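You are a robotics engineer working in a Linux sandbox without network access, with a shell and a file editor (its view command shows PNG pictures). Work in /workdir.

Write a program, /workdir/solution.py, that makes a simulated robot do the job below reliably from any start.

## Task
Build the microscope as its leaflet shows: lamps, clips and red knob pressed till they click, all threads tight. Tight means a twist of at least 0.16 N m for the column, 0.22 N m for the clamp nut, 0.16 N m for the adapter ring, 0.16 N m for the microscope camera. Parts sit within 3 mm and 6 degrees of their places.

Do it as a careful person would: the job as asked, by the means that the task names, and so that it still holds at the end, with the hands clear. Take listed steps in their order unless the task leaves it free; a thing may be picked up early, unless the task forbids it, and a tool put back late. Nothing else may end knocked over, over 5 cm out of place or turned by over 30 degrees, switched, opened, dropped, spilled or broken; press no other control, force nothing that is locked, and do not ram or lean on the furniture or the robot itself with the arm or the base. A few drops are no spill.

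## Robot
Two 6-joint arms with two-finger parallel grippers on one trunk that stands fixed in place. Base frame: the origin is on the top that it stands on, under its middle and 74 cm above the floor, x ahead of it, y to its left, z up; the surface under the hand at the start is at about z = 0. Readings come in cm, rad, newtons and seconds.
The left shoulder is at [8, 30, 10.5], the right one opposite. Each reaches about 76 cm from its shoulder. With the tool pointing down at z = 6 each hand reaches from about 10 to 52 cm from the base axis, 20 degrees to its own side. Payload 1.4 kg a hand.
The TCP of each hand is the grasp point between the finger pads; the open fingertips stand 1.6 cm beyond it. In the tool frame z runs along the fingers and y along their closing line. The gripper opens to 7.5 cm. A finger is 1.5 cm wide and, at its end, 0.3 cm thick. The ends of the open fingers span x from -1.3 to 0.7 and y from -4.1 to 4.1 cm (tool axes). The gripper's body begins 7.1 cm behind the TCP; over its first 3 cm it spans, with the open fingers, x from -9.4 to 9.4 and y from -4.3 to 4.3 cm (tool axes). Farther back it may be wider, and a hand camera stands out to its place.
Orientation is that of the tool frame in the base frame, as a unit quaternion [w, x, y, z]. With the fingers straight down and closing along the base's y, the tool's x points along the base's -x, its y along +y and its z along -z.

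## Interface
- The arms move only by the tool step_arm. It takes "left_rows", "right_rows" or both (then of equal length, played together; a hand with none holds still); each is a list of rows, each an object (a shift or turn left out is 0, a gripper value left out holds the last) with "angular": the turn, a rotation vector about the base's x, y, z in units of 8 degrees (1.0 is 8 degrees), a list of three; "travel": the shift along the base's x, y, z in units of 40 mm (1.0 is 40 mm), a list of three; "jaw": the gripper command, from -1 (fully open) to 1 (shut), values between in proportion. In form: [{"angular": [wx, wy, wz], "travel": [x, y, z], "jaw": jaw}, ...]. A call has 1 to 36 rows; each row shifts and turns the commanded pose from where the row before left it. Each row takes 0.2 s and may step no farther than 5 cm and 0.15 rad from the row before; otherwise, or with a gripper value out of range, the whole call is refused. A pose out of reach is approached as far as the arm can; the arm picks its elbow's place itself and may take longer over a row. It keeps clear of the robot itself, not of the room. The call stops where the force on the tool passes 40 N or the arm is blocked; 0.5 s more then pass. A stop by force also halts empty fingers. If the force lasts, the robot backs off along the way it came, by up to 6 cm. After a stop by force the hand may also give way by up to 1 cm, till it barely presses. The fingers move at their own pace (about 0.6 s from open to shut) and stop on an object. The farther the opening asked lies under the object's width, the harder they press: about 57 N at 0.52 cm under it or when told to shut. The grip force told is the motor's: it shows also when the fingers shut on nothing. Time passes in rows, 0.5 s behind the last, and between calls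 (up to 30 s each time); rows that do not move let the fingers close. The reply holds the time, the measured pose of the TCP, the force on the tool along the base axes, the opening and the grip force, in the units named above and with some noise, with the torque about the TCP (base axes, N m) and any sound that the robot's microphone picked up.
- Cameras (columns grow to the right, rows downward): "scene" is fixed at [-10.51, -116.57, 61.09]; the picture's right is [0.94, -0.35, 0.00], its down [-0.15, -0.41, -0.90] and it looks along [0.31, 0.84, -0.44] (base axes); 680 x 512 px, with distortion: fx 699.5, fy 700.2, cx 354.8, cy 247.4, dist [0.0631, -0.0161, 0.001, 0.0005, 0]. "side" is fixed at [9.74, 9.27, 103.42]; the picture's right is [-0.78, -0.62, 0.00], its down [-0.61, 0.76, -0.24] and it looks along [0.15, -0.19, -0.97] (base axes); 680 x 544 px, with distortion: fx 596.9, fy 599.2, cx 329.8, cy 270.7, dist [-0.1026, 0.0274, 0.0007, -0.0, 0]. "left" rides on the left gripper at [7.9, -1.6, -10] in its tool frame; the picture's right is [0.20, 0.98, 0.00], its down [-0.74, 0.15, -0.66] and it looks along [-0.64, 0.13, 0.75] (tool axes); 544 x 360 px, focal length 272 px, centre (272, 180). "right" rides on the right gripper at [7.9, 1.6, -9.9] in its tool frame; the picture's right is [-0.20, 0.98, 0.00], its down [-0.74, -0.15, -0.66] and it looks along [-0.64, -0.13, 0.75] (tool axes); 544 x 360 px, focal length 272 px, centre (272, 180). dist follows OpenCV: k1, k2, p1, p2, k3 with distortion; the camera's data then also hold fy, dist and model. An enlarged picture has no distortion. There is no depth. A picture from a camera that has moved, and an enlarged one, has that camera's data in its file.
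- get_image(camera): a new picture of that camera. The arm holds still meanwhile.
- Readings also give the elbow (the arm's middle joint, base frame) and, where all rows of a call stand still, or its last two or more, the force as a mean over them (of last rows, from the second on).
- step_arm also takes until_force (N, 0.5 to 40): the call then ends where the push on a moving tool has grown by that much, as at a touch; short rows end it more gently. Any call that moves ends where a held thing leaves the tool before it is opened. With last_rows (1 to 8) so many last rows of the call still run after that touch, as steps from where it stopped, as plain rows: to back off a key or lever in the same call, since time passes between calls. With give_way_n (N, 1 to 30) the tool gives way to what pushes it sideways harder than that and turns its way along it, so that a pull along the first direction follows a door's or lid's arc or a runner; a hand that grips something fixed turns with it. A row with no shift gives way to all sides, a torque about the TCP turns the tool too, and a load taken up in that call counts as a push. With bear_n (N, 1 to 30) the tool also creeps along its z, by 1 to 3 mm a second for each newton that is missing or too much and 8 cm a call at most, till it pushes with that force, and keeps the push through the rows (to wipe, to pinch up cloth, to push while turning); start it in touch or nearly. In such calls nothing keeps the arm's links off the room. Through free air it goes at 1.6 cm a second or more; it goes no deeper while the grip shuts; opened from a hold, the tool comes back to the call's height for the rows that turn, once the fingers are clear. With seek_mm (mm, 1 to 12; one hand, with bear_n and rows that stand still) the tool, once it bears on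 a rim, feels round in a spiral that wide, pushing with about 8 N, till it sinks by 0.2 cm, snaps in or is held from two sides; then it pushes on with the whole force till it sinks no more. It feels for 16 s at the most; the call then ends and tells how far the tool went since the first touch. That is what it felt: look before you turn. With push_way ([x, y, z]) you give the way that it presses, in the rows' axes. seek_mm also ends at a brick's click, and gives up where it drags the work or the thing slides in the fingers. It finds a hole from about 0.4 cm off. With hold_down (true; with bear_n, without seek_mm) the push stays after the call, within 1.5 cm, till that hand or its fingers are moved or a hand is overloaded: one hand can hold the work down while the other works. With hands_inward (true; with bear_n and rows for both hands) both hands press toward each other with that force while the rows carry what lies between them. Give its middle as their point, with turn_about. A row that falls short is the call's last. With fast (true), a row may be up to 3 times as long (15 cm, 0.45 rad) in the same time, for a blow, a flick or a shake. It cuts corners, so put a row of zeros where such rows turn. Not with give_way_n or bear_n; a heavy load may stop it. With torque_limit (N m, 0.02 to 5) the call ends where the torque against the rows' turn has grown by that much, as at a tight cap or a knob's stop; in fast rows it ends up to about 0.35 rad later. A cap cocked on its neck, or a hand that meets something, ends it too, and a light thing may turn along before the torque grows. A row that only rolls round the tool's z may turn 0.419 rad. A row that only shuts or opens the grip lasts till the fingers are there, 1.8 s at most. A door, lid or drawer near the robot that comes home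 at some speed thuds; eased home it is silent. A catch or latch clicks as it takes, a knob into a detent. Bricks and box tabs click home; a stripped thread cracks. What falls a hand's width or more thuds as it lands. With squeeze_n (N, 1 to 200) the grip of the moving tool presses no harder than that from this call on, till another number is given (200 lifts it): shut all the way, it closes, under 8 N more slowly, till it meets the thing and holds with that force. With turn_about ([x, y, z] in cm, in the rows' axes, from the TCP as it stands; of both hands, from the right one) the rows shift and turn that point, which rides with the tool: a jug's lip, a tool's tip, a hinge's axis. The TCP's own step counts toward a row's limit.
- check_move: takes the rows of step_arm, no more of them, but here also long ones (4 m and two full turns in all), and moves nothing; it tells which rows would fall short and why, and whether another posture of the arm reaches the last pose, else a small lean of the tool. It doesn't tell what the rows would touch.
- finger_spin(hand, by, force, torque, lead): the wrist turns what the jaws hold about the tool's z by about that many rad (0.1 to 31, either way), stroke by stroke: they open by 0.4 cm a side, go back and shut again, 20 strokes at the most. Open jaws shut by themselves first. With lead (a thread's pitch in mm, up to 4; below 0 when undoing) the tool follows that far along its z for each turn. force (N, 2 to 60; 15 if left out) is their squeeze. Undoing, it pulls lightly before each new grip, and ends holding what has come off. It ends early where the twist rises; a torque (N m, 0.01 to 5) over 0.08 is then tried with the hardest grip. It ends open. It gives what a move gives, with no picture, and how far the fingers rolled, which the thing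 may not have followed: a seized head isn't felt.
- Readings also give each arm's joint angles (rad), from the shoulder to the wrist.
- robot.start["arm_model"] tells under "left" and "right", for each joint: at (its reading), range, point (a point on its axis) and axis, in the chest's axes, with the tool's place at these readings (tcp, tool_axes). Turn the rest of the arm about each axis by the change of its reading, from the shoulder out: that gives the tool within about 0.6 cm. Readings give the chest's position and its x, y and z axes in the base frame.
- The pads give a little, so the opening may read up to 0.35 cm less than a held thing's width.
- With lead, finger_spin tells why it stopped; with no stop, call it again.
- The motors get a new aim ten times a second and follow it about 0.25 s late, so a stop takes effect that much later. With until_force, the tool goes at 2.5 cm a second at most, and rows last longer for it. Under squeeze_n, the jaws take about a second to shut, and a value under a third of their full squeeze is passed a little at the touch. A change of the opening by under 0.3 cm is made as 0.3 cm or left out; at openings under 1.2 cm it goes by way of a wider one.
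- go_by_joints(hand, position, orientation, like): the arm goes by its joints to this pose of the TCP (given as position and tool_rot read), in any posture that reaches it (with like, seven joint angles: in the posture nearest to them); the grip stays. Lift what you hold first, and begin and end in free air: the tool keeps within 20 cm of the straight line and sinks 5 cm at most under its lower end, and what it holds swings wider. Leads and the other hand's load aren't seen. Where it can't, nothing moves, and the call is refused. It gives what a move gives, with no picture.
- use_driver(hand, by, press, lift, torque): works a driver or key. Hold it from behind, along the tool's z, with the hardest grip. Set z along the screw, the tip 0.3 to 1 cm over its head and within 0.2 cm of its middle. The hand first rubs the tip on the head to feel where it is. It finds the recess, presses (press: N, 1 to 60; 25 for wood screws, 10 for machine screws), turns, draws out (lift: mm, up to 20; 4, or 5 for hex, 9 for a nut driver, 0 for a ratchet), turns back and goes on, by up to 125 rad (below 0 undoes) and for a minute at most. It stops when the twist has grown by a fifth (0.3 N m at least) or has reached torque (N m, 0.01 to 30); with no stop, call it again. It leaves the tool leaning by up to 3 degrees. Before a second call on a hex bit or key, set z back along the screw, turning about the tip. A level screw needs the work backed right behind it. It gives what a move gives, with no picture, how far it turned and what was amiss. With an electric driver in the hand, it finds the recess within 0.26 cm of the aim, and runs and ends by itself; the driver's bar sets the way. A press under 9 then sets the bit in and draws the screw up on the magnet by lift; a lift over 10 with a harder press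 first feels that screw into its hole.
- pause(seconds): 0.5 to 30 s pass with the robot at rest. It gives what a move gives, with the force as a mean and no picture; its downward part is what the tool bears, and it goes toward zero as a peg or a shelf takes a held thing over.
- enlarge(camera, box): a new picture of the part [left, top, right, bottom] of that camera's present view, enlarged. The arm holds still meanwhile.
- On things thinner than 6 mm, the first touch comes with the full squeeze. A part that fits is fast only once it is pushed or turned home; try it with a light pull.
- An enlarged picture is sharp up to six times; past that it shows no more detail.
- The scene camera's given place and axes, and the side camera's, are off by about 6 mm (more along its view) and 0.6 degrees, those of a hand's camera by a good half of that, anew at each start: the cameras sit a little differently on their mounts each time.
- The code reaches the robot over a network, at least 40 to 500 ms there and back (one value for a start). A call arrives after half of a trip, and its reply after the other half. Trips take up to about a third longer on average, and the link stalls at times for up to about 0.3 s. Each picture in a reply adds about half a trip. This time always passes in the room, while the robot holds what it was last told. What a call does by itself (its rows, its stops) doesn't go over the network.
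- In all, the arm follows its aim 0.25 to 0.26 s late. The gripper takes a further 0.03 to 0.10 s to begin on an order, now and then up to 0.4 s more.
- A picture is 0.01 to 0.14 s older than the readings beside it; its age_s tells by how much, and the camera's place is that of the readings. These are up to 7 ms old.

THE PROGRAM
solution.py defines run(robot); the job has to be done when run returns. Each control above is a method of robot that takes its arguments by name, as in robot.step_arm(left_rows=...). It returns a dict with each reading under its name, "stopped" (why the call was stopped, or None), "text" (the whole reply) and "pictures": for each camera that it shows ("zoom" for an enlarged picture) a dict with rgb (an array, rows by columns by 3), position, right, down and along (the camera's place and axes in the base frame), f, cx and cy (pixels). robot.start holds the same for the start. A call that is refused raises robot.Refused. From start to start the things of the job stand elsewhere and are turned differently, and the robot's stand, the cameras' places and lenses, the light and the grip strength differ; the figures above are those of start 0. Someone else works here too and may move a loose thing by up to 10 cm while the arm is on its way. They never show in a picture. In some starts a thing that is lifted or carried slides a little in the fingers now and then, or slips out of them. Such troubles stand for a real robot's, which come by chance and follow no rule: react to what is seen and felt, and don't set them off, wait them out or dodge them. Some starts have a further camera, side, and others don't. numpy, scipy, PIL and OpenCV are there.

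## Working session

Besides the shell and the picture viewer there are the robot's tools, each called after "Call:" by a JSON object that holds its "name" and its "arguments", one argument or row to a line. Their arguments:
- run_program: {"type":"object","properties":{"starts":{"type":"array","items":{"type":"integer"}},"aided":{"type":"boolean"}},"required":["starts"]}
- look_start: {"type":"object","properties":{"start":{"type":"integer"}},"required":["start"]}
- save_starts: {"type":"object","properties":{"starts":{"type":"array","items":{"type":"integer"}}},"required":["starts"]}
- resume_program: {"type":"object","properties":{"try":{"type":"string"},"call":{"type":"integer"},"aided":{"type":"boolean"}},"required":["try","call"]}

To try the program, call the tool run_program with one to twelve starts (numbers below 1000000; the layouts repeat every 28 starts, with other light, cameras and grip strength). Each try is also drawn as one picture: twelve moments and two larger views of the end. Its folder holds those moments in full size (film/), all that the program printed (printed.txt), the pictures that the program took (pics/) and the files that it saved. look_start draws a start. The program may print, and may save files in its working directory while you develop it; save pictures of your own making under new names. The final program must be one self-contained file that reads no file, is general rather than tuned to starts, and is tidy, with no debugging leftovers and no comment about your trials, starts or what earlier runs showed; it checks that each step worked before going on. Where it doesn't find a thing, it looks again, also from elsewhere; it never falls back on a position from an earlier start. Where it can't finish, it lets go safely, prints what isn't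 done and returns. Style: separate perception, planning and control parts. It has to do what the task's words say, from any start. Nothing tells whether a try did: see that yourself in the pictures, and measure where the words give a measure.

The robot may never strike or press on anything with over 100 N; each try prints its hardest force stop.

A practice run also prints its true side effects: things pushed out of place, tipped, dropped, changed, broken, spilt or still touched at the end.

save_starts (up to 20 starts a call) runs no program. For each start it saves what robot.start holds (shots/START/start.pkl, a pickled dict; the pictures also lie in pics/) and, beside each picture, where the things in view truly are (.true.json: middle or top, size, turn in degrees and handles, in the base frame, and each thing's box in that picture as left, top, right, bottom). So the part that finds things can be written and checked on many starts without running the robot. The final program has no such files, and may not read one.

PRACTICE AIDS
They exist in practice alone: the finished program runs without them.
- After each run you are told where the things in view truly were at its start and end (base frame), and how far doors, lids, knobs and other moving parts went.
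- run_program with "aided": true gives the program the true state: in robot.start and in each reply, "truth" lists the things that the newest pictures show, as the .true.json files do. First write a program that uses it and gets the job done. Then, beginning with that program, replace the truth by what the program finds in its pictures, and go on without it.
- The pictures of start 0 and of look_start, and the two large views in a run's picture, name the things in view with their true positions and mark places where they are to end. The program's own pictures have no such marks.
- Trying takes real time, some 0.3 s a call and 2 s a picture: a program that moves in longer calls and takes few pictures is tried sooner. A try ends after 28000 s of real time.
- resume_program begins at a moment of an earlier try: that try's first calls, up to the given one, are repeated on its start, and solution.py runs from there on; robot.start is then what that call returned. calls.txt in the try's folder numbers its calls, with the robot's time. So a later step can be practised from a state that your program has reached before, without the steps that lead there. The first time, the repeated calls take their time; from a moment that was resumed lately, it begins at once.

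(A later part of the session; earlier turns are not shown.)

View /workdir/v/a.png

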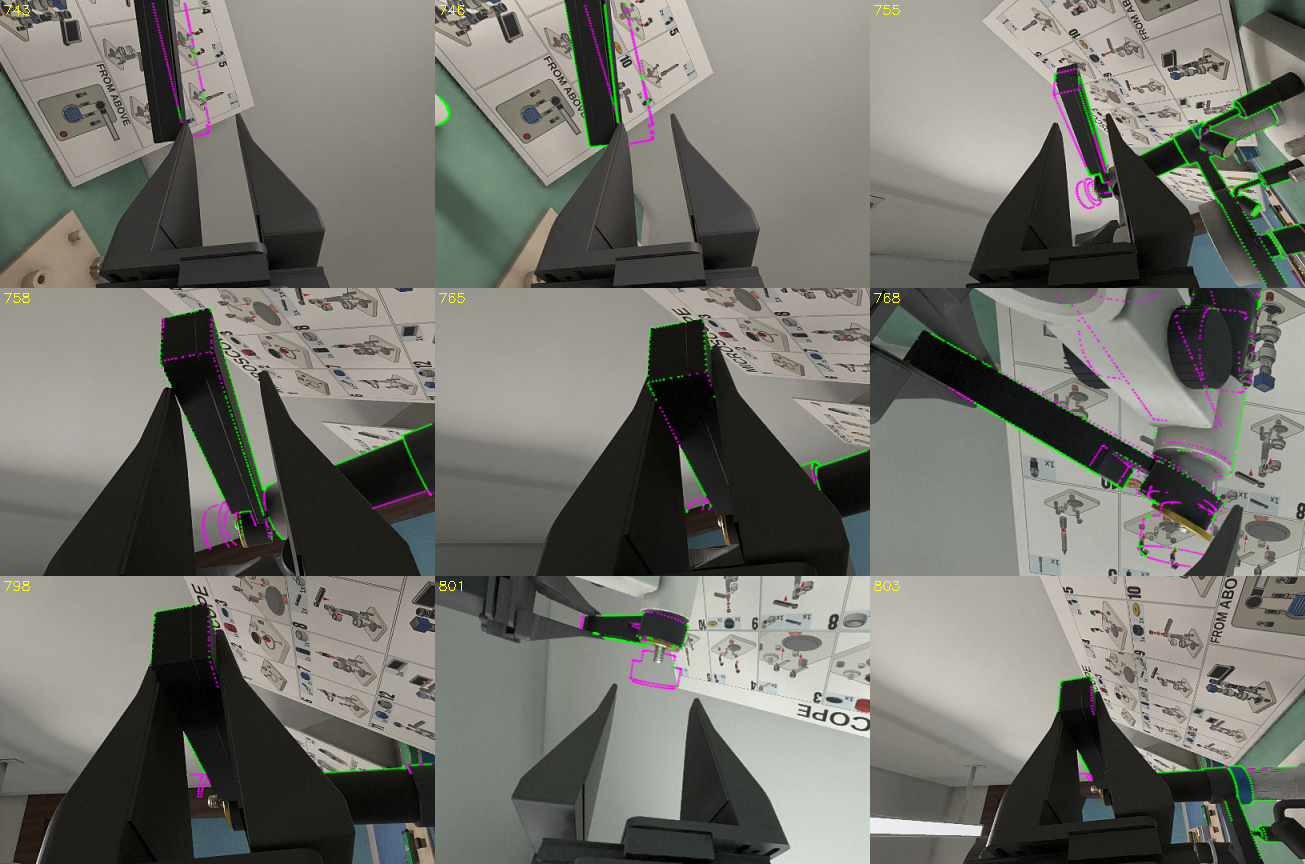

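```bash
cd /workdir && wc -l src/*.py && cat src/l_screw.py
```

```text
   192 src/a_geometry.py
   236 src/b_solids.py
   200 src/c_kit.py
   188 src/d_sight.py
   191 src/e_belief.py
   310 src/f_find.py
   269 src/g_plan.py
   553 src/h_grasp.py
   197 src/i_control.py
   285 src/j_crew.py
   435 src/k_job.py
   225 src/l_screw.py
   283 src/m_build.py
  3564 total
from k_job import *

# =====================================================================================
# The job, part 2: threads.
# =====================================================================================


class Screwing:
    """One hand at a part on its thread, turning it stroke by stroke; at is the hand's angle along the stroke."""

    is_steadied = False

    def __init__(self, crew, name):
        self.crew, self.belief, self.name, self.thread = crew, crew.belief, name, PARTS[name].thread
        self.on_lens, self.twists = "lens" in self.belief.lineage(name), []
        self.turning = self.prepare(*self.choose())
        self.arm, self.at, self.turned = crew.arms[self.turning.hand], self.turning.length / 2, 0.0
        log("TURN", name, self.arm.hand, self.turning.lean / DEG, self.turning.length / DEG, self.turning.grip.tip)
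        room = crew.room(self.arm.hand, other_arm=not crew.may_move(OTHER[self.arm.hand]))
        self.hover = way_out(room, self.arc(self.at)[0], self.turning.body)
        if self.hover is None:
            raise NoWay(f"no way to the {name}")
        self.arm.open(self.turning.grip.round_about)
        crew.go(self.arm.hand, self.arm.posture(self.hover), self.turning.arc(0, self.turning.length)[::3])
        crew.eyes.measure_all(crew.eyes.picture(self.arm.hand))
        if not self.look() and not crew.confirm(name, OTHER[self.arm.hand]):
            raise Missing(name)
        self.arm.line(self.arc(self.at)[0])

    def choose(self):
        """How one hand is to turn the part, and how the other one is to hold what would turn along."""
        belief, name, drags = self.belief, self.name, self.is_steadied and self.thread.drags
        ways = ([way for _, way in steadied_turnings(belief, name, self.crew.planner)] if drags else
                [(turning, None) for turning in turnings(belief, name)])
        for turning, taking in ways[:25]:
            stops = [(turning, turning.tool(turning.length / 2, 0.1))]
            stops += [(taking, belief.place(drags) @ taking.hold)] if drags else []
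            if all(way_out(self.crew.room(way.hand, other_arm=False), tool, way.body) is not None for way, tool in stops):
                return turning, taking
        raise NoWay(f"no way to turn the {name}")

    def prepare(self, turning, taking):
        return turning

    @property
    def height(self):
        return self.crew.miss_of(self.name)[2]

    def arc(self, end):
        return self.turning.arc(self.at, end, self.height)[1:]

    def look(self):
        foot = points_of(self.name, self.belief.place(self.name) @ upright(0, 0, -1), (-1, 5.5))
        return self.crew.inspect(self.arm.hand, self.name, foot)

    def square(self, angle):
        """The first angle from a given one on at which the fingers meet the part's faces squarely."""
        if is_round(self.name):
            return angle
        yaw = yaw_of(self.belief.place(self.name)) - self.turning.facing
        return angle + (self.turning.first - angle - yaw + 3 * DEG) % (np.pi / 2) - 3 * DEG

    def reach_back(self, start):
        """Swing the open hand to where the next stroke can begin."""
        for opening in (self.turning.grip.round_about, None):
            goal = self.square(start)
            if opening or abs(goal - self.at) > 2 * DEG:
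                self.arm.line(*self.arc(goal), step=1.9, opening=opening)
                self.at = goal
                self.look()

    def steered(self, tools):
        """Strokes on the lens tend to swing the focus arm round the column: lean against that on the way."""
        if not self.on_lens or self.crew.busy:
            return tools
        swing = np.clip(1.5 * ARM_LENGTH * self.crew.miss_of("focus arm")[5], -0.8, 0.8)
        aside = swing * self.belief.place("focus arm")[:3, 0]
        return [shifted(tool, -aside * min(1, (len(tools) - 1 - i) / 2)) for i, tool in enumerate(tools)]

    def turn(self, end, squeeze):
        """Grip the part if need be, and turn it; tells the twist at the end, or None if the fingers came off."""
        arm, belief, angle = self.arm, self.belief, end - self.at
        grip = dict(opening=0, squeeze_n=squeeze) if belief.opening[arm.hand] > self.turning.grip.width + 0.4 else {}
        try:
            arm.line(*self.steered(self.arc(end)), push=2, step=1.9, rest=1, **grip)
            twist = np.sign(angle) * arm.twist(belief.place(self.name)[:3, 3])
        except Trouble:
            twist, short = None, rotvec(arm.tool @ inv(self.turning.tool(end)))[2]
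            end, angle = end - short, angle - short
        self.at, self.turned = end, self.turned + max(angle, 0.1)
        descent = min(self.thread.pitch * angle / (2 * np.pi), max(self.height, 0))
        belief.local[self.name] = belief.local[self.name] @ upright(0, 0, -descent, -angle)
        belief.loosen(self.name, spread((0.008, 0.008, 0.04 * abs(angle)), (0.2, 0.2, 5 * shows_yaw(self.name))))
        belief.loosen("base", in_plane(belief.place("base"), 0.01, 0.05, 0, 0))
        self.crew.allow_creep(0.8 if self.on_lens else 0.35)
        self.twists.append(twist or 0.0)
        log("turn", angle / DEG, twist, arm.force, self.crew.miss_of("focus arm")[5] / DEG if self.on_lens else 0.0, self.height, belief.opening[arm.hand])
        return twist

    def stroke(self, squeeze, most=np.inf):
        """One stroke, in short pieces where it may meet a firm seat; tells the twist at its end."""
        self.reach_back(max(0, (self.turning.length - most) / 2) if is_round(self.name) else 0)
        end, wary = min(self.turning.length, self.at + most), self.height < 0.17 and not self.on_lens
        for angle in np.linspace(self.at, end, 2 + int((end - self.at) / (36 * DEG)) * wary)[1:]:
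            twist = self.turn(angle, squeeze)
            if twist is None or twist > 0.24:
                break
        return twist or 0.0

    def run_down(self, turns):
        """Make some turns, or fewer if the part meets with a twist; tells whether it did."""
        goal = self.turned + 2 * np.pi * turns
        while self.turned < goal:
            if self.stroke(self.thread.squeeze) > 0.24:
                return True
        return False

    def tighten(self):
        """Turn on till a fresh grip, too, meets with more than the twist that is asked for and the arm's own friction."""
        squeeze, first = self.thread.squeeze, len(self.twists)
        for _ in range(8):
            if not self.run_down(9):
                raise Trouble(f"the {self.name} turns without getting tight")
            twist = self.stroke(squeeze, 25 * DEG)
            friction = np.clip(np.median(self.twists[:5]), 0.03, 0.15)
            if max(twist - 0.2, np.mean(sorted(self.twists[first:][-10:])[-4:]) - friction - 0.06) > self.thread.tight:
                return
            squeeze = min(squeeze * (1.25 if twist > 0.2 else 1), 200)
        raise Trouble(f"the {self.name} doesn't get tight")

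    def leave(self):
        self.arm.line(*self.arc(self.turning.length / 2), step=1.9, opening=self.turning.grip.round_about)
        self.look()
        self.arm.line(self.hover)


class Clamping(Screwing):
    """A hand at the nut, while the other one keeps the screen bracket from turning along.

    A bracket that is held is always a little cocked, and stops the nut before it clamps the arms.  So the nut is eased
    again, and drawn tight while the bracket only leans on the fingertips."""

    is_steadied = True

    def prepare(self, turning, taking):
        self.crew.steady([(0, taking)])
        return turning

    def ease(self, angle):
        strokes = 1 + int(angle / self.turning.length)
        for _ in range(strokes):
            self.reach_back(angle / strokes)
            self.turn(0.0, self.thread.squeeze)

    def tighten(self):
        super().tighten()
        self.ease(200 * DEG)
        self.crew.bar()
        super().tighten()

    def leave(self):
        super().leave()
        self.crew.busy.clear()
        self.crew.withdraw(OTHER[self.arm.hand])


class Ratchet(Screwing):
    """A hand at the camera, whose lens lies loosely in its arm.

    While the other hand holds the lens, a turn of the camera draws both threads between them tight; while it doesn't,
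    all three parts turn together."""

    is_steadied = True

    def prepare(self, turning, taking):
        self.pinch, self.holder = taking, self.crew.arms[taking.hand]
        self.low = turning.whole.first - turning.first
        self.high = self.low + turning.length
        log("RATCHET", self.low / DEG, self.high / DEG, taking.lean / DEG, taking.heading / DEG)
        return turning.whole

    def pull(self, piece, squeeze, enough):
        """One stroke against the held lens, piece by piece till the twist is enough; tells the greatest one."""
        most = 0.0
        for angle in np.linspace(self.low, self.high, 2 + int((self.high - self.low) / piece))[1:]:
            twist = self.turn(angle, squeeze)
            most = max(most, twist or 0.0)
            if twist is None or most > enough:
                break
        self.arm.relax()
        return most

    def tighten(self):
        """Pull till two strokes running meet with well over the twist asked for and the arm's own friction."""
        crew, squeeze, enough, twists = self.crew, self.thread.squeeze, self.thread.tight + 0.28, []
        self.reach_back(max(0, self.low - np.pi / 2))
        self.turn(self.low, squeeze)
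        crew.busy.add(self.arm.hand)
        crew.close_on(self.thread.drags, [(0, self.pinch)], squeeze)
        while len(twists) < 14:
            twists.append(self.pull((4 if squeeze > self.thread.squeeze else 10) * DEG, squeeze, enough))
            self.holder.open(self.pinch.grip.ajar)
            if len(twists) > 1 and min(twists[-2:]) > enough:
                return self.dismiss_holder()
            self.turn(self.low, squeeze)
            squeeze = min(squeeze * (1.3 if twists[-1] > 0.25 else 1), 200)
            crew.shut_on(self.thread.drags, self.pinch, squeeze)
        raise Trouble(f"the {self.name} doesn't get tight")

    def dismiss_holder(self):
        self.holder.relax()
        self.holder.open(self.pinch.grip.opening)
        self.crew.withdraw(self.holder.hand)
        self.crew.park(self.holder.hand, [self.arm.posture(tool) for tool in self.turning.arc(0, self.turning.length)[::3]])
        self.crew.busy.clear()

    def face_front(self):
        """Turn the camera till it is square with the base."""
        for _ in range(6):
            self.reach_back(0)
            askew = self.crew.yaw_on_base(self.name)
            log("askew", askew / DEG)
            if abs(askew) < 1.5 * DEG:
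                break
            self.turn(min((self.at + askew + 4 * DEG) % np.pi - 4 * DEG, self.turning.length), self.thread.squeeze)
```

```bash
cd /workdir && cat src/m_build.py
```

```text
from l_screw import *

# =====================================================================================
# The job, part 3: the order of things, and what to do when a step has not come off.
# =====================================================================================

UNFIXED = ("clip", "lamp", "ring light", "monitor")


class Builder(Handler):
    def __init__(self, robot, belief=None):
        super().__init__(robot, belief)
        self.done = []

    def build(self):
        self.persist(self.survey)
        for _ in range(3):
            for name in self.left_to_do():
                self.persist(self.install, name)
                self.done.append(name)
                self.tell(f"The {name} is home.")
                checkpoint(self, name)
            self.persist(self.look_over)
            if not self.left_to_do():
                return self.persist(self.stand_back)
        raise Trouble("some parts don't stay in place")

    def tell(self, news):
        print(f"{max(arm.reply['time'] for arm in self.arms.values()):5.0f} s  {news}")

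    def left_to_do(self):
        return [name for name in PARTS if name not in self.done]

    def install(self, name):
        if self.load is not None and self.load.name != name:
            self.lay_down(name)
        self.find_all()
        self.allow_settling()
        if self.belief.parent[name] != PARTS[name].host:
            putting = self.fetch(name)
            self.deliver(self.load, putting)
        self.finish(name)

    def finish(self, name):
        """Do what is left to do with a part that is on its host."""
        if PARTS[name].thread and name not in self.homed:
            {"column": self.screw, "nut": self.clamp, "adapter": self.run_on, "camera": self.ratchet}[name](name)
        for _ in range(0 if PARTS[name].thread else 3):
            if not self.is_home(name):
                self.set_right(name)
        if not self.is_home(name):
            raise Trouble(f"the {name} is not home")
        self.homed.add(name)
        self.settle_down(name)
        if "camera" in self.homed:
            self.secure((1.4 if "monitor" in self.homed else 1.1) * DEG)

    def look_over(self):
        """Measure afresh the parts that a touch can shift or turn; one that has been disturbed is to be done again."""
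        belief = self.belief
        self.done = [name for name in self.done if belief.parent[name] == PARTS[name].host]
        doubts = {name: spread(0.2, (4, 4, 3 * shows_yaw(name))) for name in self.done if kind(name) in UNFIXED}
        for name, doubt in doubts.items():
            belief.loosen(name, doubt)
        self.measure_arms()
        for name, doubt in doubts.items():
            if np.diag(belief.doubt(name, PARTS[name].host))[:3].min() > 0.17 ** 2 or not self.is_home(name, 5 * DEG):
                belief.loosen(name, doubt)
                if not self.relocate(name):
                    if name not in self.clicked:
                        raise Missing(name)
                elif not self.is_home(name, 5 * DEG):
                    self.done.remove(name)
            log("LOOKED OVER", name, self.miss_of(name) * SHOW, name in self.done)

    def stand_back(self):
        for hand in SIDE:
            self.park(hand)

    # ---------------------------------------------------------------- parts on their hosts

    def is_home(self, name, askew=3 * DEG):
        part, miss = PARTS[name], self.miss_of(name)
        tilt = np.hypot(*miss[3:5])
        off = np.linalg.norm(miss[:3]) + 3 * tilt if part.is_poised else miss[2]
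        return (off < 0.25 and abs(miss[5]) < askew and tilt < 5 * DEG + tilt_of(part.sag)
                and (part.joint != "click" or name in self.clicked))

    def set_right(self, name):
        """Take hold of a part on its host again, to turn it, lower it or press it home."""
        log("REDO", name)
        self.set_home(self.take_in_place(name, self.holds_in_place(name)))

    def settle_down(self, name):
        """Take a part to be on its seat, turned as it was last seen."""
        local = self.rest_of(name) @ upright(0, 0, 0, yaw_of(inv(PARTS[name].seat) @ self.belief.local[name]))
        self.belief.put(name, local, spread((0.04, 0.04, 0.06), (0.7, 0.7, shows_yaw(name))), PARTS[name].host)

    def allow_settling(self):
        """Parts that lie loosely on the microscope may have shifted a little."""
        for name in self.done:
            if PARTS[name].joint == "loose":
                self.belief.loosen(name, spread(0.02, (0.4, 0.4, 0.6 * shows_yaw(name))))

    # ---------------------------------------------------------------- threads

    def screw(self, name, manner=Screwing):
        screwing = manner(self, name)
        screwing.tighten()
        screwing.leave()

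    def clamp(self, name):
        self.screw(name, Clamping)
        self.clamped = True
        for clamped in (*ARMS, "washer"):
            self.settle_down(clamped)

    def run_on(self, name):
        """Run the adapter down till the lens turns along; it is drawn tight together with the camera."""
        screwing = Screwing(self, name)
        screwing.run_down(4.3)
        screwing.leave()

    def ratchet(self, name):
        ratchet = Ratchet(self, name)
        ratchet.run_down(4.3 if self.miss_of(name)[2] > 0.1 else 1.5)
        ratchet.tighten()
        ratchet.face_front()
        ratchet.leave()

    # ---------------------------------------------------------------- the three arms on the column

    def measure_arms(self):
        """Measure against the base how those of the arms are turned that are not held."""
        belief, arms = self.belief, [name for name in ARMS if self.belief.parent[name] == "base"]
        for name in arms:
            self.settle_down(name)
        self.allow_creep(2.0)
        points = np.vstack([points_of(name, belief.place(name))[::3] for name in ("base", "column", *arms)])
        for asides in ((0.45, 1.4), (1.4, 0.45)):
            for hand, aside in zip(SIDE, asides):
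                front = belief.place("base")[:3, :3] @ unit((-aside * SIDE[hand], -1, 0.9))
                self.view_from(hand, points, 28, lambda way: 5 * np.linalg.norm(way - front), belief.arm_things(OTHER[hand]))
                self.survey_site(hand, None, points)
            doubts = {name: np.sqrt(belief.doubt(name, "base")[5, 5]) for name in arms}
            log("ARMS", np.array([self.miss_of(name)[5] for name in arms]) / DEG, np.array([*doubts.values()]) / DEG)
            if max(doubts.values()) < 0.33 * DEG:
                break
        if max(doubts.values()) > DEG:
            raise Missing(max(doubts, key=doubts.get))
        return {name: self.miss_of(name)[5] for name in arms}

    def swing(self, name, yaw=0.0):
        """Turn a clamped arm to a yaw."""
        log("SWING", name, yaw / DEG)
        load = self.take_in_place(name, self.holds_in_place(name), yaw)
        for held in (load, self.steadied, load) if self.steadied else (load,):
            self.square_up(held)
        self.set_down_in_place(load)

    def true_arms(self, yaws, within):
        """The arms creep round the column when they are worked on.  Under the nut they turn as one, unless one is held."""
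        for attempt in range(5):
            yaws = self.measure_arms() if attempt else yaws
            low, high = min(yaws.values()), max(yaws.values())
            if max(-low, high) < within + 0.1 * attempt * DEG:
                return
            anchors = anchorings(self.belief, self.planner) if high - low > 1.2 * within else []
            if not anchors:
                self.swing("focus arm", yaws["focus arm"] - (low + high) / 2)
                continue
            self.steady(anchors)
            for name in ("focus arm", "lamp bracket"):
                if abs(self.measure_arms()[name]) > 0.7 * within:
                    self.swing(name)
            self.let_be()
        raise Trouble("the arms don't stay true")

    def secure(self, within):
        """Whenever the arms turn back they ease the nut, and tightening the nut drags them along a little."""
        yaws = self.measure_arms()
        for attempt in range(4):
            self.true_arms(yaws, within)
            self.screw("nut")
            yaws = self.measure_arms()
            if max(np.abs([*yaws.values()])) < within + (0.15 + 0.1 * attempt) * DEG:
                return
        raise Trouble("the arms don't stay true when the nut is tightened")

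    # ---------------------------------------------------------------- when a step has not come off

    def free_load(self, load):
        """Draw a held part out of its fit, or tell that it has left the hand."""
        arm, miss = self.arms[load.hand], load.miss()
        in_fit = np.hypot(*miss[:2]) < 1.0 and miss[2] < load.part.depth + 0.5
        if abs(arm.shut() + 0.15 - load.grip.width) > 0.6:
            if in_fit:
                self.belief.put(load.name, *self.landing(load))
            else:
                self.belief.hang(load.name, None)
            self.load, arm.weight = None, 0.0
            return False
        if in_fit and load.name in self.homed or self.has_clicked(load):
            self.set_down_in_place(load)
        elif in_fit:
            with suppress(Trouble):
                arm.line(load.swung(load.part.depth + 1.2), step=0.5)
        return True

    def clear_hands(self):
        self.swept, self.busy = [], set()
        self.let_be()
        for hand, arm in self.arms.items():
            if not self.belief.held(hand):
                arm.relax()
                if arm.reply.get(hand + "_finger_force", 0) > 5:
                    arm.open(min(self.belief.opening[hand] + 1.2, OPEN))
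                self.withdraw(hand)

    def recover(self, trouble):
        """Get the hands clear and the belief right again."""
        belief, load = self.belief, self.load
        missing = trouble.name if isinstance(trouble, Missing) else None
        if load is not None and not self.free_load(load):
            missing = load.name
        self.clear_hands()
        if missing and belief.root(missing) not in SIDE:
            for name in reversed(belief.lineage(missing)):
                if name in PARTS and belief.parent[name] is None or not self.relocate(name):
                    return self.find_again(name)
        elif isinstance(trouble, NoWay):
            for hand in filter(self.may_move, SIDE):
                with suppress(NoWay):
                    self.park(hand)
            if isinstance(trouble, HemmedIn) and self.attempt >= 2 and belief.parent[trouble.name] in (None, "tray"):
                self.make_room(trouble.name)

    def make_room(self, name):
        other = obstacle(self.belief, name, self.attempt)
        log("MAKE ROOM", name, other)
        if other and self.load is None:
            planner = self.planner(other)
            ways = planner.resting_places(planner.pickings(), self.free_spots(other, name))
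            self.pick_up(other, [(cost, way.first) for cost, way in ways])
            self.lay_down(name)

    def persist(self, step, *arguments):
        last = None
        for self.attempt in range(8):
            try:
                if last:
                    self.recover(last)
                return step(*arguments)
            except (Trouble, ValueError) as trouble:
                self.tell(f"Setback: {trouble}.")
                log("TROUBLE", trouble)
                checkpoint(self, "trouble")
                last = trouble
        raise last

    def lay_down(self, *shunned):
        """Put whatever is in a hand on a free spot of the table, away from some things."""
        load = self.load
        if load is not None and self.free_load(load) and self.load is not None:
            ways = self.planner(load.name).resting_places([(0.0, load.taking())], self.free_spots(load.name, *shunned))
            if not ways:
                raise NoWay(f"no place to set the {load.name} down")
            self.put_aside(load, ways[0][1])

    def give_up(self, trouble):
        for step in (self.lay_down, self.clear_hands, self.stand_back):
            with suppress(Exception):
                step()
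        self.tell(f"Stopped: {trouble}. Not done: {', '.join(self.left_to_do()) or 'the last look, standing back'}.")


def run(robot):
    builder = Builder(robot)
    try:
        builder.build()
        builder.tell("The microscope is built.")
    except Exception as trouble:
        builder.give_up(trouble)
```

```bash
cd /workdir && cat src/k_job.py
```

```text
from j_crew import *

# =====================================================================================
# The job, part 1: taking a part and bringing it home.
# =====================================================================================


class HemmedIn(NoWay):
    """A part that no hand gets at."""

    def __init__(self, name):
        super().__init__(f"no way to take the {name}")
        self.name = name


class Load:
    """A part in a hand.  yaw is how it is to stand on its seat, and slide the height at which it is let go."""

    def __init__(self, belief, name, taking):
        self.belief, self.name, self.part = belief, name, PARTS[name]
        self.planned, self.hand, self.grip = taking, taking.hand, taking.grip
        self.yaw = self.slide = 0.0
        self.clicks_before, self.is_on_column = np.inf, False

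    @property
    def hold(self):
        return inv(self.belief.place(self.name)) @ self.belief.place(self.hand)

    def taking(self):
        """The hold as it has turned out."""
        taking = copy(self.planned)
        taking.hold = self.hold
        return taking

    def seat(self, z=0.0):
        return seat_of(self.belief, self.name, z, self.yaw)

    def tool(self, z=0.0):
        return self.seat(z) @ self.hold

    def miss(self):
        return untwist(inv(self.seat()) @ self.belief.place(self.name))

    def in_place(self):
        """Where a part that is held on its seat stays once it is free, with what doubt, and on what."""
        local = self.part.seat @ upright(0, 0, 0, self.yaw + self.miss()[5])
        return local, spread((0.1, 0.1, 0.15), (2, 2.5, 1.5 * shows_yaw(self.name))), self.part.host

    def pin(self, is_clamped):
        """An arm that is held by its far end may turn in the fingers, but its sleeve stays on the column."""
        if self.is_on_column:
            self.belief.loosen(self.name, spread(0.02, 0.5, self.grip.middle))
            self.belief.fuse(self.name, self.part.host, self.part.seat @ upright(0, 0, 0, self.yaw + self.miss()[5]),
                             np.diag([400.0, 400, 100, 0, 0, 0] if is_clamped else [100.0, 100, 0, 0, 0, 0]))

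    def swung(self, z):
        """The tool pose that gives the part a height and its yaw, and leaves the rest to what guides it."""
        miss, tool = self.miss(), self.belief.place(self.hand)
        return shifted(turned(tool, -EZ * miss[5], self.belief.place(self.name)[:3, 3]), EZ * (z - miss[2]))


class Handler(Crew):
    def __init__(self, robot, belief=None):
        super().__init__(robot, belief)
        self.load, self.steadied, self.clicked, self.homed, self.clamped = None, None, set(), set(), False
        self.holds_used, self.attempt = {name: [] for name in PARTS}, 0

    def planner(self, name):
        return Planner(self.belief, name, self.holds_used[name], self.attempt)

    # ---------------------------------------------------------------- taking

    def hover(self, name, choices):
        """Bring an open hand near a part for the best hold that can be come at; tells the hold and the way back."""
        for _, taking in choices:
            hand, tool = taking.hand, self.belief.place(name) @ taking.hold
            above = way_out(self.room(hand, other_arm=not self.may_move(OTHER[hand]), daring=True), tool, taking.body)
            if above is not None:
                self.holds_used[name].append((hand, tool))
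                self.arms[hand].open(taking.grip.opening)
                self.go(hand, self.arms[hand].posture(above), [tool])
                log("TAKE", name, hand, taking.lean / DEG, taking.heading / DEG, taking.grip.tip, taking.grip.at)
                return taking, above[:3, 3] - tool[:3, 3]
        raise HemmedIn(name)

    def close_on(self, name, choices, squeeze=200):
        """Shut a hand on a part where it is."""
        belief = self.belief
        taking, back = self.hover(name, choices)
        arm, root = self.arms[taking.hand], belief.root(name)
        if root not in SIDE:
            belief.loosen(root, in_plane(belief.place(root), 0.2, 1.0))
        if belief.parent[name] in (None, "tray"):
            belief.loosen(name, in_plane(belief.place(name), 0.15, 4 * shows_yaw(name)))
        self.eyes.measure_all(self.eyes.picture(arm.hand))
        seen = self.inspect(arm.hand, name, points_of(name, belief.place(name)))
        self.heed()
        if not seen and not self.confirm(name, OTHER[arm.hand]):
            raise Missing(name)
        arm.line(shifted(belief.place(name) @ taking.hold, 0.5 * back))
        self.inspect(arm.hand, name, points_of(name, belief.place(name)))
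        arm.approach(belief.place(name) @ taking.hold)
        log("at grasp", untwist(inv(belief.place(name) @ taking.hold) @ arm.tool) * SHOW)
        self.shut_on(name, taking, squeeze)
        return taking

    def shut_on(self, name, taking, squeeze):
        arm = self.arms[taking.hand]
        width = arm.shut(squeeze)
        log("width", width, taking.grip.width)
        if abs(width + 0.1 - taking.grip.width) > 0.37:
            arm.open(taking.grip.opening)
            raise Trouble(f"the {name} is not between the fingers as it should be")

    def grasp(self, name, choices):
        belief, taking = self.belief, self.close_on(name, choices)
        fingers, grip = taking.hand + " fingers", taking.grip
        local = inv(belief.place(fingers)) @ belief.place(name)
        middle = apply(local, grip.middle)
        doubt = spread(0.12, (2.5, 2.5, 5 * shows_yaw(name)), grip.middle)
        belief.put(name, shifted(local, -EY * middle[1]), doubt, fingers)
        self.load = Load(belief, name, taking)
        return self.load

    def pick_up(self, name, choices):
        load = self.grasp(name, choices)
        arm = self.arms[load.hand]
        arm.weight = load.part.weight
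        arm.line(shifted(arm.tool, EZ * (load.part.lift + 2.0)), step=0.6)
        seen = self.inspect(arm.hand, name, points_of(name, self.belief.place(name)))
        log("in hand", seen, untwist(load.planned.hold @ self.belief.local[name]) * SHOW, "force", arm.force)

    def let_go(self, load, local, doubt, parent):
        """Open the hand; the part then is expected at some place on a parent."""
        arm = self.arms[load.hand]
        arm.relax()
        arm.open(load.grip.ajar)
        self.belief.put(load.name, local, doubt, parent)
        self.load, self.swept = None, []

    def open_up(self, load, *whereabouts):
        """Let go of a part and draw the hand away."""
        was = shape_of(load.name), self.belief.place(load.name)
        self.let_go(load, *whereabouts)
        self.withdraw(load.hand, [was])

    # ---------------------------------------------------------------- changing the hold

    def put_aside(self, load, way):
        arm, name, place = self.arms[load.hand], load.name, way.place
        self.go(load.hand, arm.posture(shifted(place @ load.hold, 3 * EZ)), [place @ load.hold])
        self.glance(load, points_of(name, place))
        arm.settle(shifted(place @ load.hold, 0.6 * EZ), 0.2)
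        arm.line(shifted(place @ load.hold, -0.3 * EZ), step=0.3, rest=1)
        there = self.belief.place(name)
        log("aside", untwist(inv(place) @ there) * SHOW)
        there = resting(shifted(place, -way.drop * EZ), there)
        self.open_up(load, there, in_plane(there, 0.4, 4, *(() if is_standing(there) else (0.1, 5))), None)
        if not self.confirm(name, load.hand):
            raise Missing(name)

    def hand_over(self, load, place, taker):
        giver = self.arms[load.hand]
        self.go(load.hand, giver.posture(place @ load.hold))
        self.glance(load, points_of(load.name, place))
        self.grasp(load.name, [(0, taker)])
        self.arms[taker.hand].weight, giver.weight = load.part.weight, 0.0
        giver.open(load.grip.opening)
        self.withdraw(load.hand)
        self.park(load.hand)

    def fetch(self, name):
        """Get a part into a hold in which it can be put home; tells how to put it."""
        for _ in range(5):
            planner, load = self.planner(name), self.load
            if load is None:
                self.pick_up(name, planner.first_holds(self.free_spots(name)))
                continue
            ways = puttings(planner.without[load.hand], name, load.grip, load.hold)
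            if ways:
                return ways[0]
            spots = self.free_spots(name)
            for _, way in (planner.detours([(0.0, load.taking())], spots) or planner.detours([(0.0, load.planned)], spots)
                           or planner.resting_places([(0.0, load.planned)], spots))[:1]:
                log("DETOUR", way.place[:3, 3], yaw_of(way.place) / DEG, way.taker and way.taker.lean / DEG)
                if way.taker:
                    self.hand_over(load, way.place, way.taker)
                else:
                    self.put_aside(load, way)
        raise NoWay(f"no hold in which the {name} can be put home")

    # ---------------------------------------------------------------- bringing home

    def glance(self, load, points):
        """Measure afresh how a part sits in the hand after it was carried; tells whether it was made out."""
        belief = self.belief
        belief.loosen(load.name, spread(0.1, 2.0, load.grip.middle))
        belief.loosen("base", in_plane(belief.place("base"), 0.1, 0.4))
        self.eyes.measure_all(self.eyes.picture(load.hand))
        return self.inspect(load.hand, load.name, points)

    def remeasure(self, load, points, tried=None):
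        """Measure a held part and some points of the work with both cameras."""
        name, other = load.name, OTHER[load.hand]
        points = np.vstack([points, points_of(name, self.belief.place(name))])
        self.eyes.seen, self.eyes.missed = set(), set()
        seen = self.glance(load, points)
        log("remeasured", load.hand, int(seen), load.miss() * SHOW)
        self.watch(other, name, points, tried)
        if not self.inspect(other, name, points) and not seen:
            raise Missing(name)
        log("remeasured", other, load.miss() * SHOW)
        if "base" in self.eyes.missed - self.eyes.seen and not self.confirm("base", other):
            raise Missing("base")

    def check(self, load):
        """Measure a held part against what it goes onto."""
        points = np.vstack([points_of(load.name, self.belief.place(load.name)), load.seat(load.miss()[2] - 1.5)[:3, 3]])
        if not any([self.inspect(hand, load.name, points) for hand in SIDE]):
            self.remeasure(load, points)

    def bring(self, load, putting):
        arm, part = self.arms[load.hand], load.part
        load.yaw, load.slide = putting.yaw, putting.slide
        stops = [load.tool(z) for z in np.linspace(part.depth + 1.2, load.slide, 4)]
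        self.go(load.hand, arm.posture(stops[0]), stops[1:])
        self.keep_free(load.hand, stops + [shifted(stops[-1], -5 * EZ)] * (part.joint == "click"))
        self.remeasure(load, points_of(load.name, load.seat(part.depth - part.lead)))

    def align(self, load, height):
        arm = self.arms[load.hand]
        arm.line(load.tool(height), step=0.7)
        for _ in range(3):
            self.check(load)
            for _ in range(3):
                if np.hypot(*load.miss()[:2]) > 0.08 or np.linalg.norm(load.miss()[3:]) > 0.8 * DEG:
                    arm.correct(load.tool(height))
            log("aligned", load.miss() * SHOW)
            if np.hypot(*load.miss()[:2]) < 0.12:
                break

    def sink(self, load, height, enough, step, shake=0.4):
        """Lower a held part to a height; if it stops short of enough, on a rim or by the joints' friction, nudge and shake it."""
        arm = self.arms[load.hand]
        arm.line(load.tool(height), step=step)
        log("lowered", height, load.miss() * SHOW, arm.force)
        if load.miss()[2] > enough:
            arm.line(load.tool(height), push=7.5 * shake, rest=2)
            log("nudged", load.miss() * SHOW, arm.force)
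        if load.miss()[2] > enough:
            arm.wiggle(load.tool(load.miss()[2] - 0.75 * shake), shake, 3)
            log("wiggled", load.miss() * SHOW, arm.force)
        return load.miss()[2] <= enough

    def enter(self, load, end):
        """Start a held part into its fit, which it is to follow down to some height."""
        arm, part = self.arms[load.hand], load.part
        gate = part.depth - part.lead
        if part.lead:
            arm.settle(load.tool(part.depth + 0.45), 0.2)
        tried = []
        for shake in (0.4, 0.75, 1.1):
            self.align(load, gate + 0.45)
            if self.sink(load, max(end, gate - 0.9), max(end + 0.2, gate - 0.5, 0.3), 0.25, shake):
                return
            arm.line(load.tool(gate + 0.8), step=0.5)
            self.remeasure(load, points_of(load.name, load.seat(gate)), tried)
        raise Trouble(f"the {load.name} doesn't go in")

    def poise(self, load):
        """Hold a part that is let go above its fit true, with the fingertips just clear of the rim."""
        tips = apply(load.hold, hand_body(load.hand, round(load.grip.width, 1)).points)[:, 2].min()
        self.align(load, load.part.depth - min(tips, 0) + 0.2)

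    def slide_down(self, load, end):
        start = load.miss()[2]
        for height in np.linspace(start, end, 2 + int(abs(start - end) / 2))[1:]:
            if not self.sink(load, height, height + 0.35, 0.5):
                break

    def square_up(self, load):
        """Turn a part that is guided by its fit to its yaw."""
        arm, height = self.arms[load.hand], min(load.miss()[2], load.slide)
        for _ in range(4):
            load.pin(self.clamped)
            self.check(load)
            askew = abs(load.miss()[5])
            log("squaring", load.miss() * SHOW)
            if askew < 0.5 * load.part.play:
                break
            arm.relax()
            arm.settle(load.swung(height), 0.15, 4, 0.3 * load.part.play)
            self.allow_creep(askew / DEG * (load.name in ARMS))

    def has_clicked(self, load):
        if self.arms[load.hand].clicks > load.clicks_before:
            self.clicked.add(load.name)
        return load.name in self.clicked

    def press(self, load):
        """Push harder and harder until the part clicks.  One that is a little askew jams, so the firmest pushes rock it."""
        arm, tool = self.arms[load.hand], load.swung(load.miss()[2])
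        q, start, last = arm.posture(tool), load.miss(), 0
        for push in (10, 15, 20, 24, 28, 31, 34, 37):
            stopped, last = arm.bear(q, last, push), push
            if push >= load.part.snap and not stopped and not self.has_clicked(load):
                stopped = arm.rock(tool, load.seat()[:3, 3], 3.5 * DEG, push)
            log("push", push, arm.force, load.miss() * SHOW, self.has_clicked(load), stopped)
            if stopped or self.has_clicked(load) or np.hypot(*(load.miss() - start)[:2]) > 1.0:
                break
        arm.send([arm.aim_for(q)], step=1.0, rest=2)
        self.has_clicked(load)

    def set_home(self, load):
        """Take a part that is in its fit the rest of the way, and let it go."""
        part = load.part
        if part.is_poised:
            self.poise(load)
        elif part.joint == "loose" and load.miss()[2] > load.slide + 0.15:
            self.slide_down(load, load.slide)
        if not part.any_yaw:
            self.square_up(load)
        if part.joint == "click" and not self.has_clicked(load) and not is_makeshift(part, load.grip):
            self.press(load)
        miss = load.miss()
        self.open_up(load, *self.landing(load))
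        log("let go", miss * SHOW)
        self.examine(load.name, miss[2])

    def landing(self, load):
        """Where a part in its fit comes to rest once it is free, with what doubt, and on what."""
        part = load.part
        rest = self.rest_of(load.name) @ upright(0, 0, part.rest * (part.joint == "thread"), load.yaw + load.miss()[5])
        return rest, spread((0.1, 0.1, 0.25), (1.5, 1.5, 3 * shows_yaw(load.name))), part.host

    def deliver(self, load, putting):
        self.bring(load, putting)
        load.clicks_before = self.arms[load.hand].clicks
        if not load.part.is_poised:
            self.enter(load, load.slide if load.part.joint == "loose" else load.part.rest - 0.1)
        self.set_home(load)

    # ---------------------------------------------------------------- holding the work

    def holds_in_place(self, name):
        """Holds on a seated part by a free hand, well away from the other one if that can't make room."""
        place = self.belief.place(name)
        for cost, taking in self.planner(name).in_place()[:80]:
            hand, other = taking.hand, OTHER[taking.hand]
            if self.may_move(hand) and (self.may_move(other) or arms_apart(
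                    self.belief, {hand: joints_for(hand, place @ taking.hold), other: None}) > 3):
                yield cost, taking

    def take_in_place(self, name, choices, yaw=0.0):
        """Take hold of a part on its host, on which it is to have some yaw."""
        load = self.grasp(name, choices)
        load.yaw = load.miss()[5] if load.part.any_yaw else yaw
        load.clicks_before, load.is_on_column = self.arms[load.hand].clicks, name in ARMS
        load.pin(self.clamped)
        self.keep_free(load.hand, [self.arms[load.hand].tool, load.tool()])
        self.remeasure(load, points_of(name, load.seat()))
        load.pin(self.clamped)
        return load

    def steady(self, choices):
        """Take hold of the screen bracket, and keep it level and true."""
        load = self.take_in_place("screen bracket", choices)
        self.load, self.steadied, self.swept = None, load, []
        if not self.clamped:
            self.arms[load.hand].settle(load.tool(), 0.1)
        self.square_up(load)
        self.belief.put("washer", PARTS["washer"].seat, spread(0.06, 1), "base")

    def let_be(self):
        load, self.steadied = self.steadied, None
        if load is not None:
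            self.set_down_in_place(load)

    def bar(self):
        """Let go of the screen bracket, which sags a little, and only bar its way with the fingertips."""
        load, self.steadied = self.steadied, None
        arm, out = self.arms[load.hand], (load.seat() @ load.grip.frame)[:3, 2]
        depth = load.grip.span[1] - apply(inv(load.grip.frame) @ load.hold, hand_body(load.hand, 0.8).points)[:, 2].min()
        touching = shifted(load.tool(-0.1), depth * out)
        self.let_go(load, *load.in_place())
        self.busy.add(load.hand)
        arm.line(shifted(load.tool(-0.4), 0.2 * out), shifted(touching, 0.8 * out - 0.3 * EZ), step=0.7, opening=load.grip.width + 2.4)
        arm.open(0.8)
        if self.belief.opening[load.hand] > 1.2:
            arm.open(load.grip.width + 2.4)
            self.allow_creep(8)
            raise Missing(load.name)
        arm.settle(touching, 0.06)
        log("barred", untwist(inv(touching) @ arm.tool) * SHOW, depth)

    def set_down_in_place(self, load):
        self.open_up(load, *load.in_place())

    # ---------------------------------------------------------------- looking at the work

    def rest_of(self, name):
        return PARTS[name].seat if self.clamped else PARTS[name].seat @ PARTS[name].sag

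    def miss_of(self, name):
        """How far a part on its host is from its seat."""
        local = inv(self.rest_of(name)) @ self.belief.local[name]
        return untwist(local @ upright(0, 0, 0, -yaw_of(local) * PARTS[name].any_yaw))

    def allow_creep(self, degrees):
        for name in ARMS:
            if self.belief.parent[name] == "base":
                self.belief.loosen(name, spread(0, np.array([0.25, 0.25, 1]) * degrees))

    def yaw_on_base(self, name):
        """The yaw of a part that looks the same after half a turn."""
        return wrap(yaw_of(inv(self.belief.place("base")) @ self.belief.place(name)), np.pi)

    def examine(self, name, let_go_at=0.0):
        """Measure a part on its host; it may have stuck anywhere up to the height at which it was let go."""
        belief, tried = self.belief, []
        local, doubt, host = belief.local[name], belief.doubt(name, belief.parent[name]), belief.parent[name]
        guesses = [local @ upright(0, 0, z) for z in (0, *np.arange(let_go_at, 0.9, -1.2))]
        points = np.vstack([points_of(name, belief.place(host) @ guess) for guess in guesses[:2]])
        for attempt in range(4):
            hands = [hand for hand in SIDE if self.sees(hand, name, points) > 0.3]
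            if attempt or not hands:
                hands = sorted(SIDE, key=lambda hand: -SIDE[hand] * points[0, 1])[attempt % 2:][:1]
                self.watch(hands[0], name, points, tried, 0.55)
            views = [self.survey_site(hand, name, points) for hand in hands]
            for guess in guesses:
                belief.put(name, guess, doubt, host)
                if any([self.eyes.measure(view, name, 0.62).sound for view in views]) and self.miss_of(name)[2] > -0.35:
                    log("END", name, self.miss_of(name) * SHOW)
                    return
        raise Missing(name)
```

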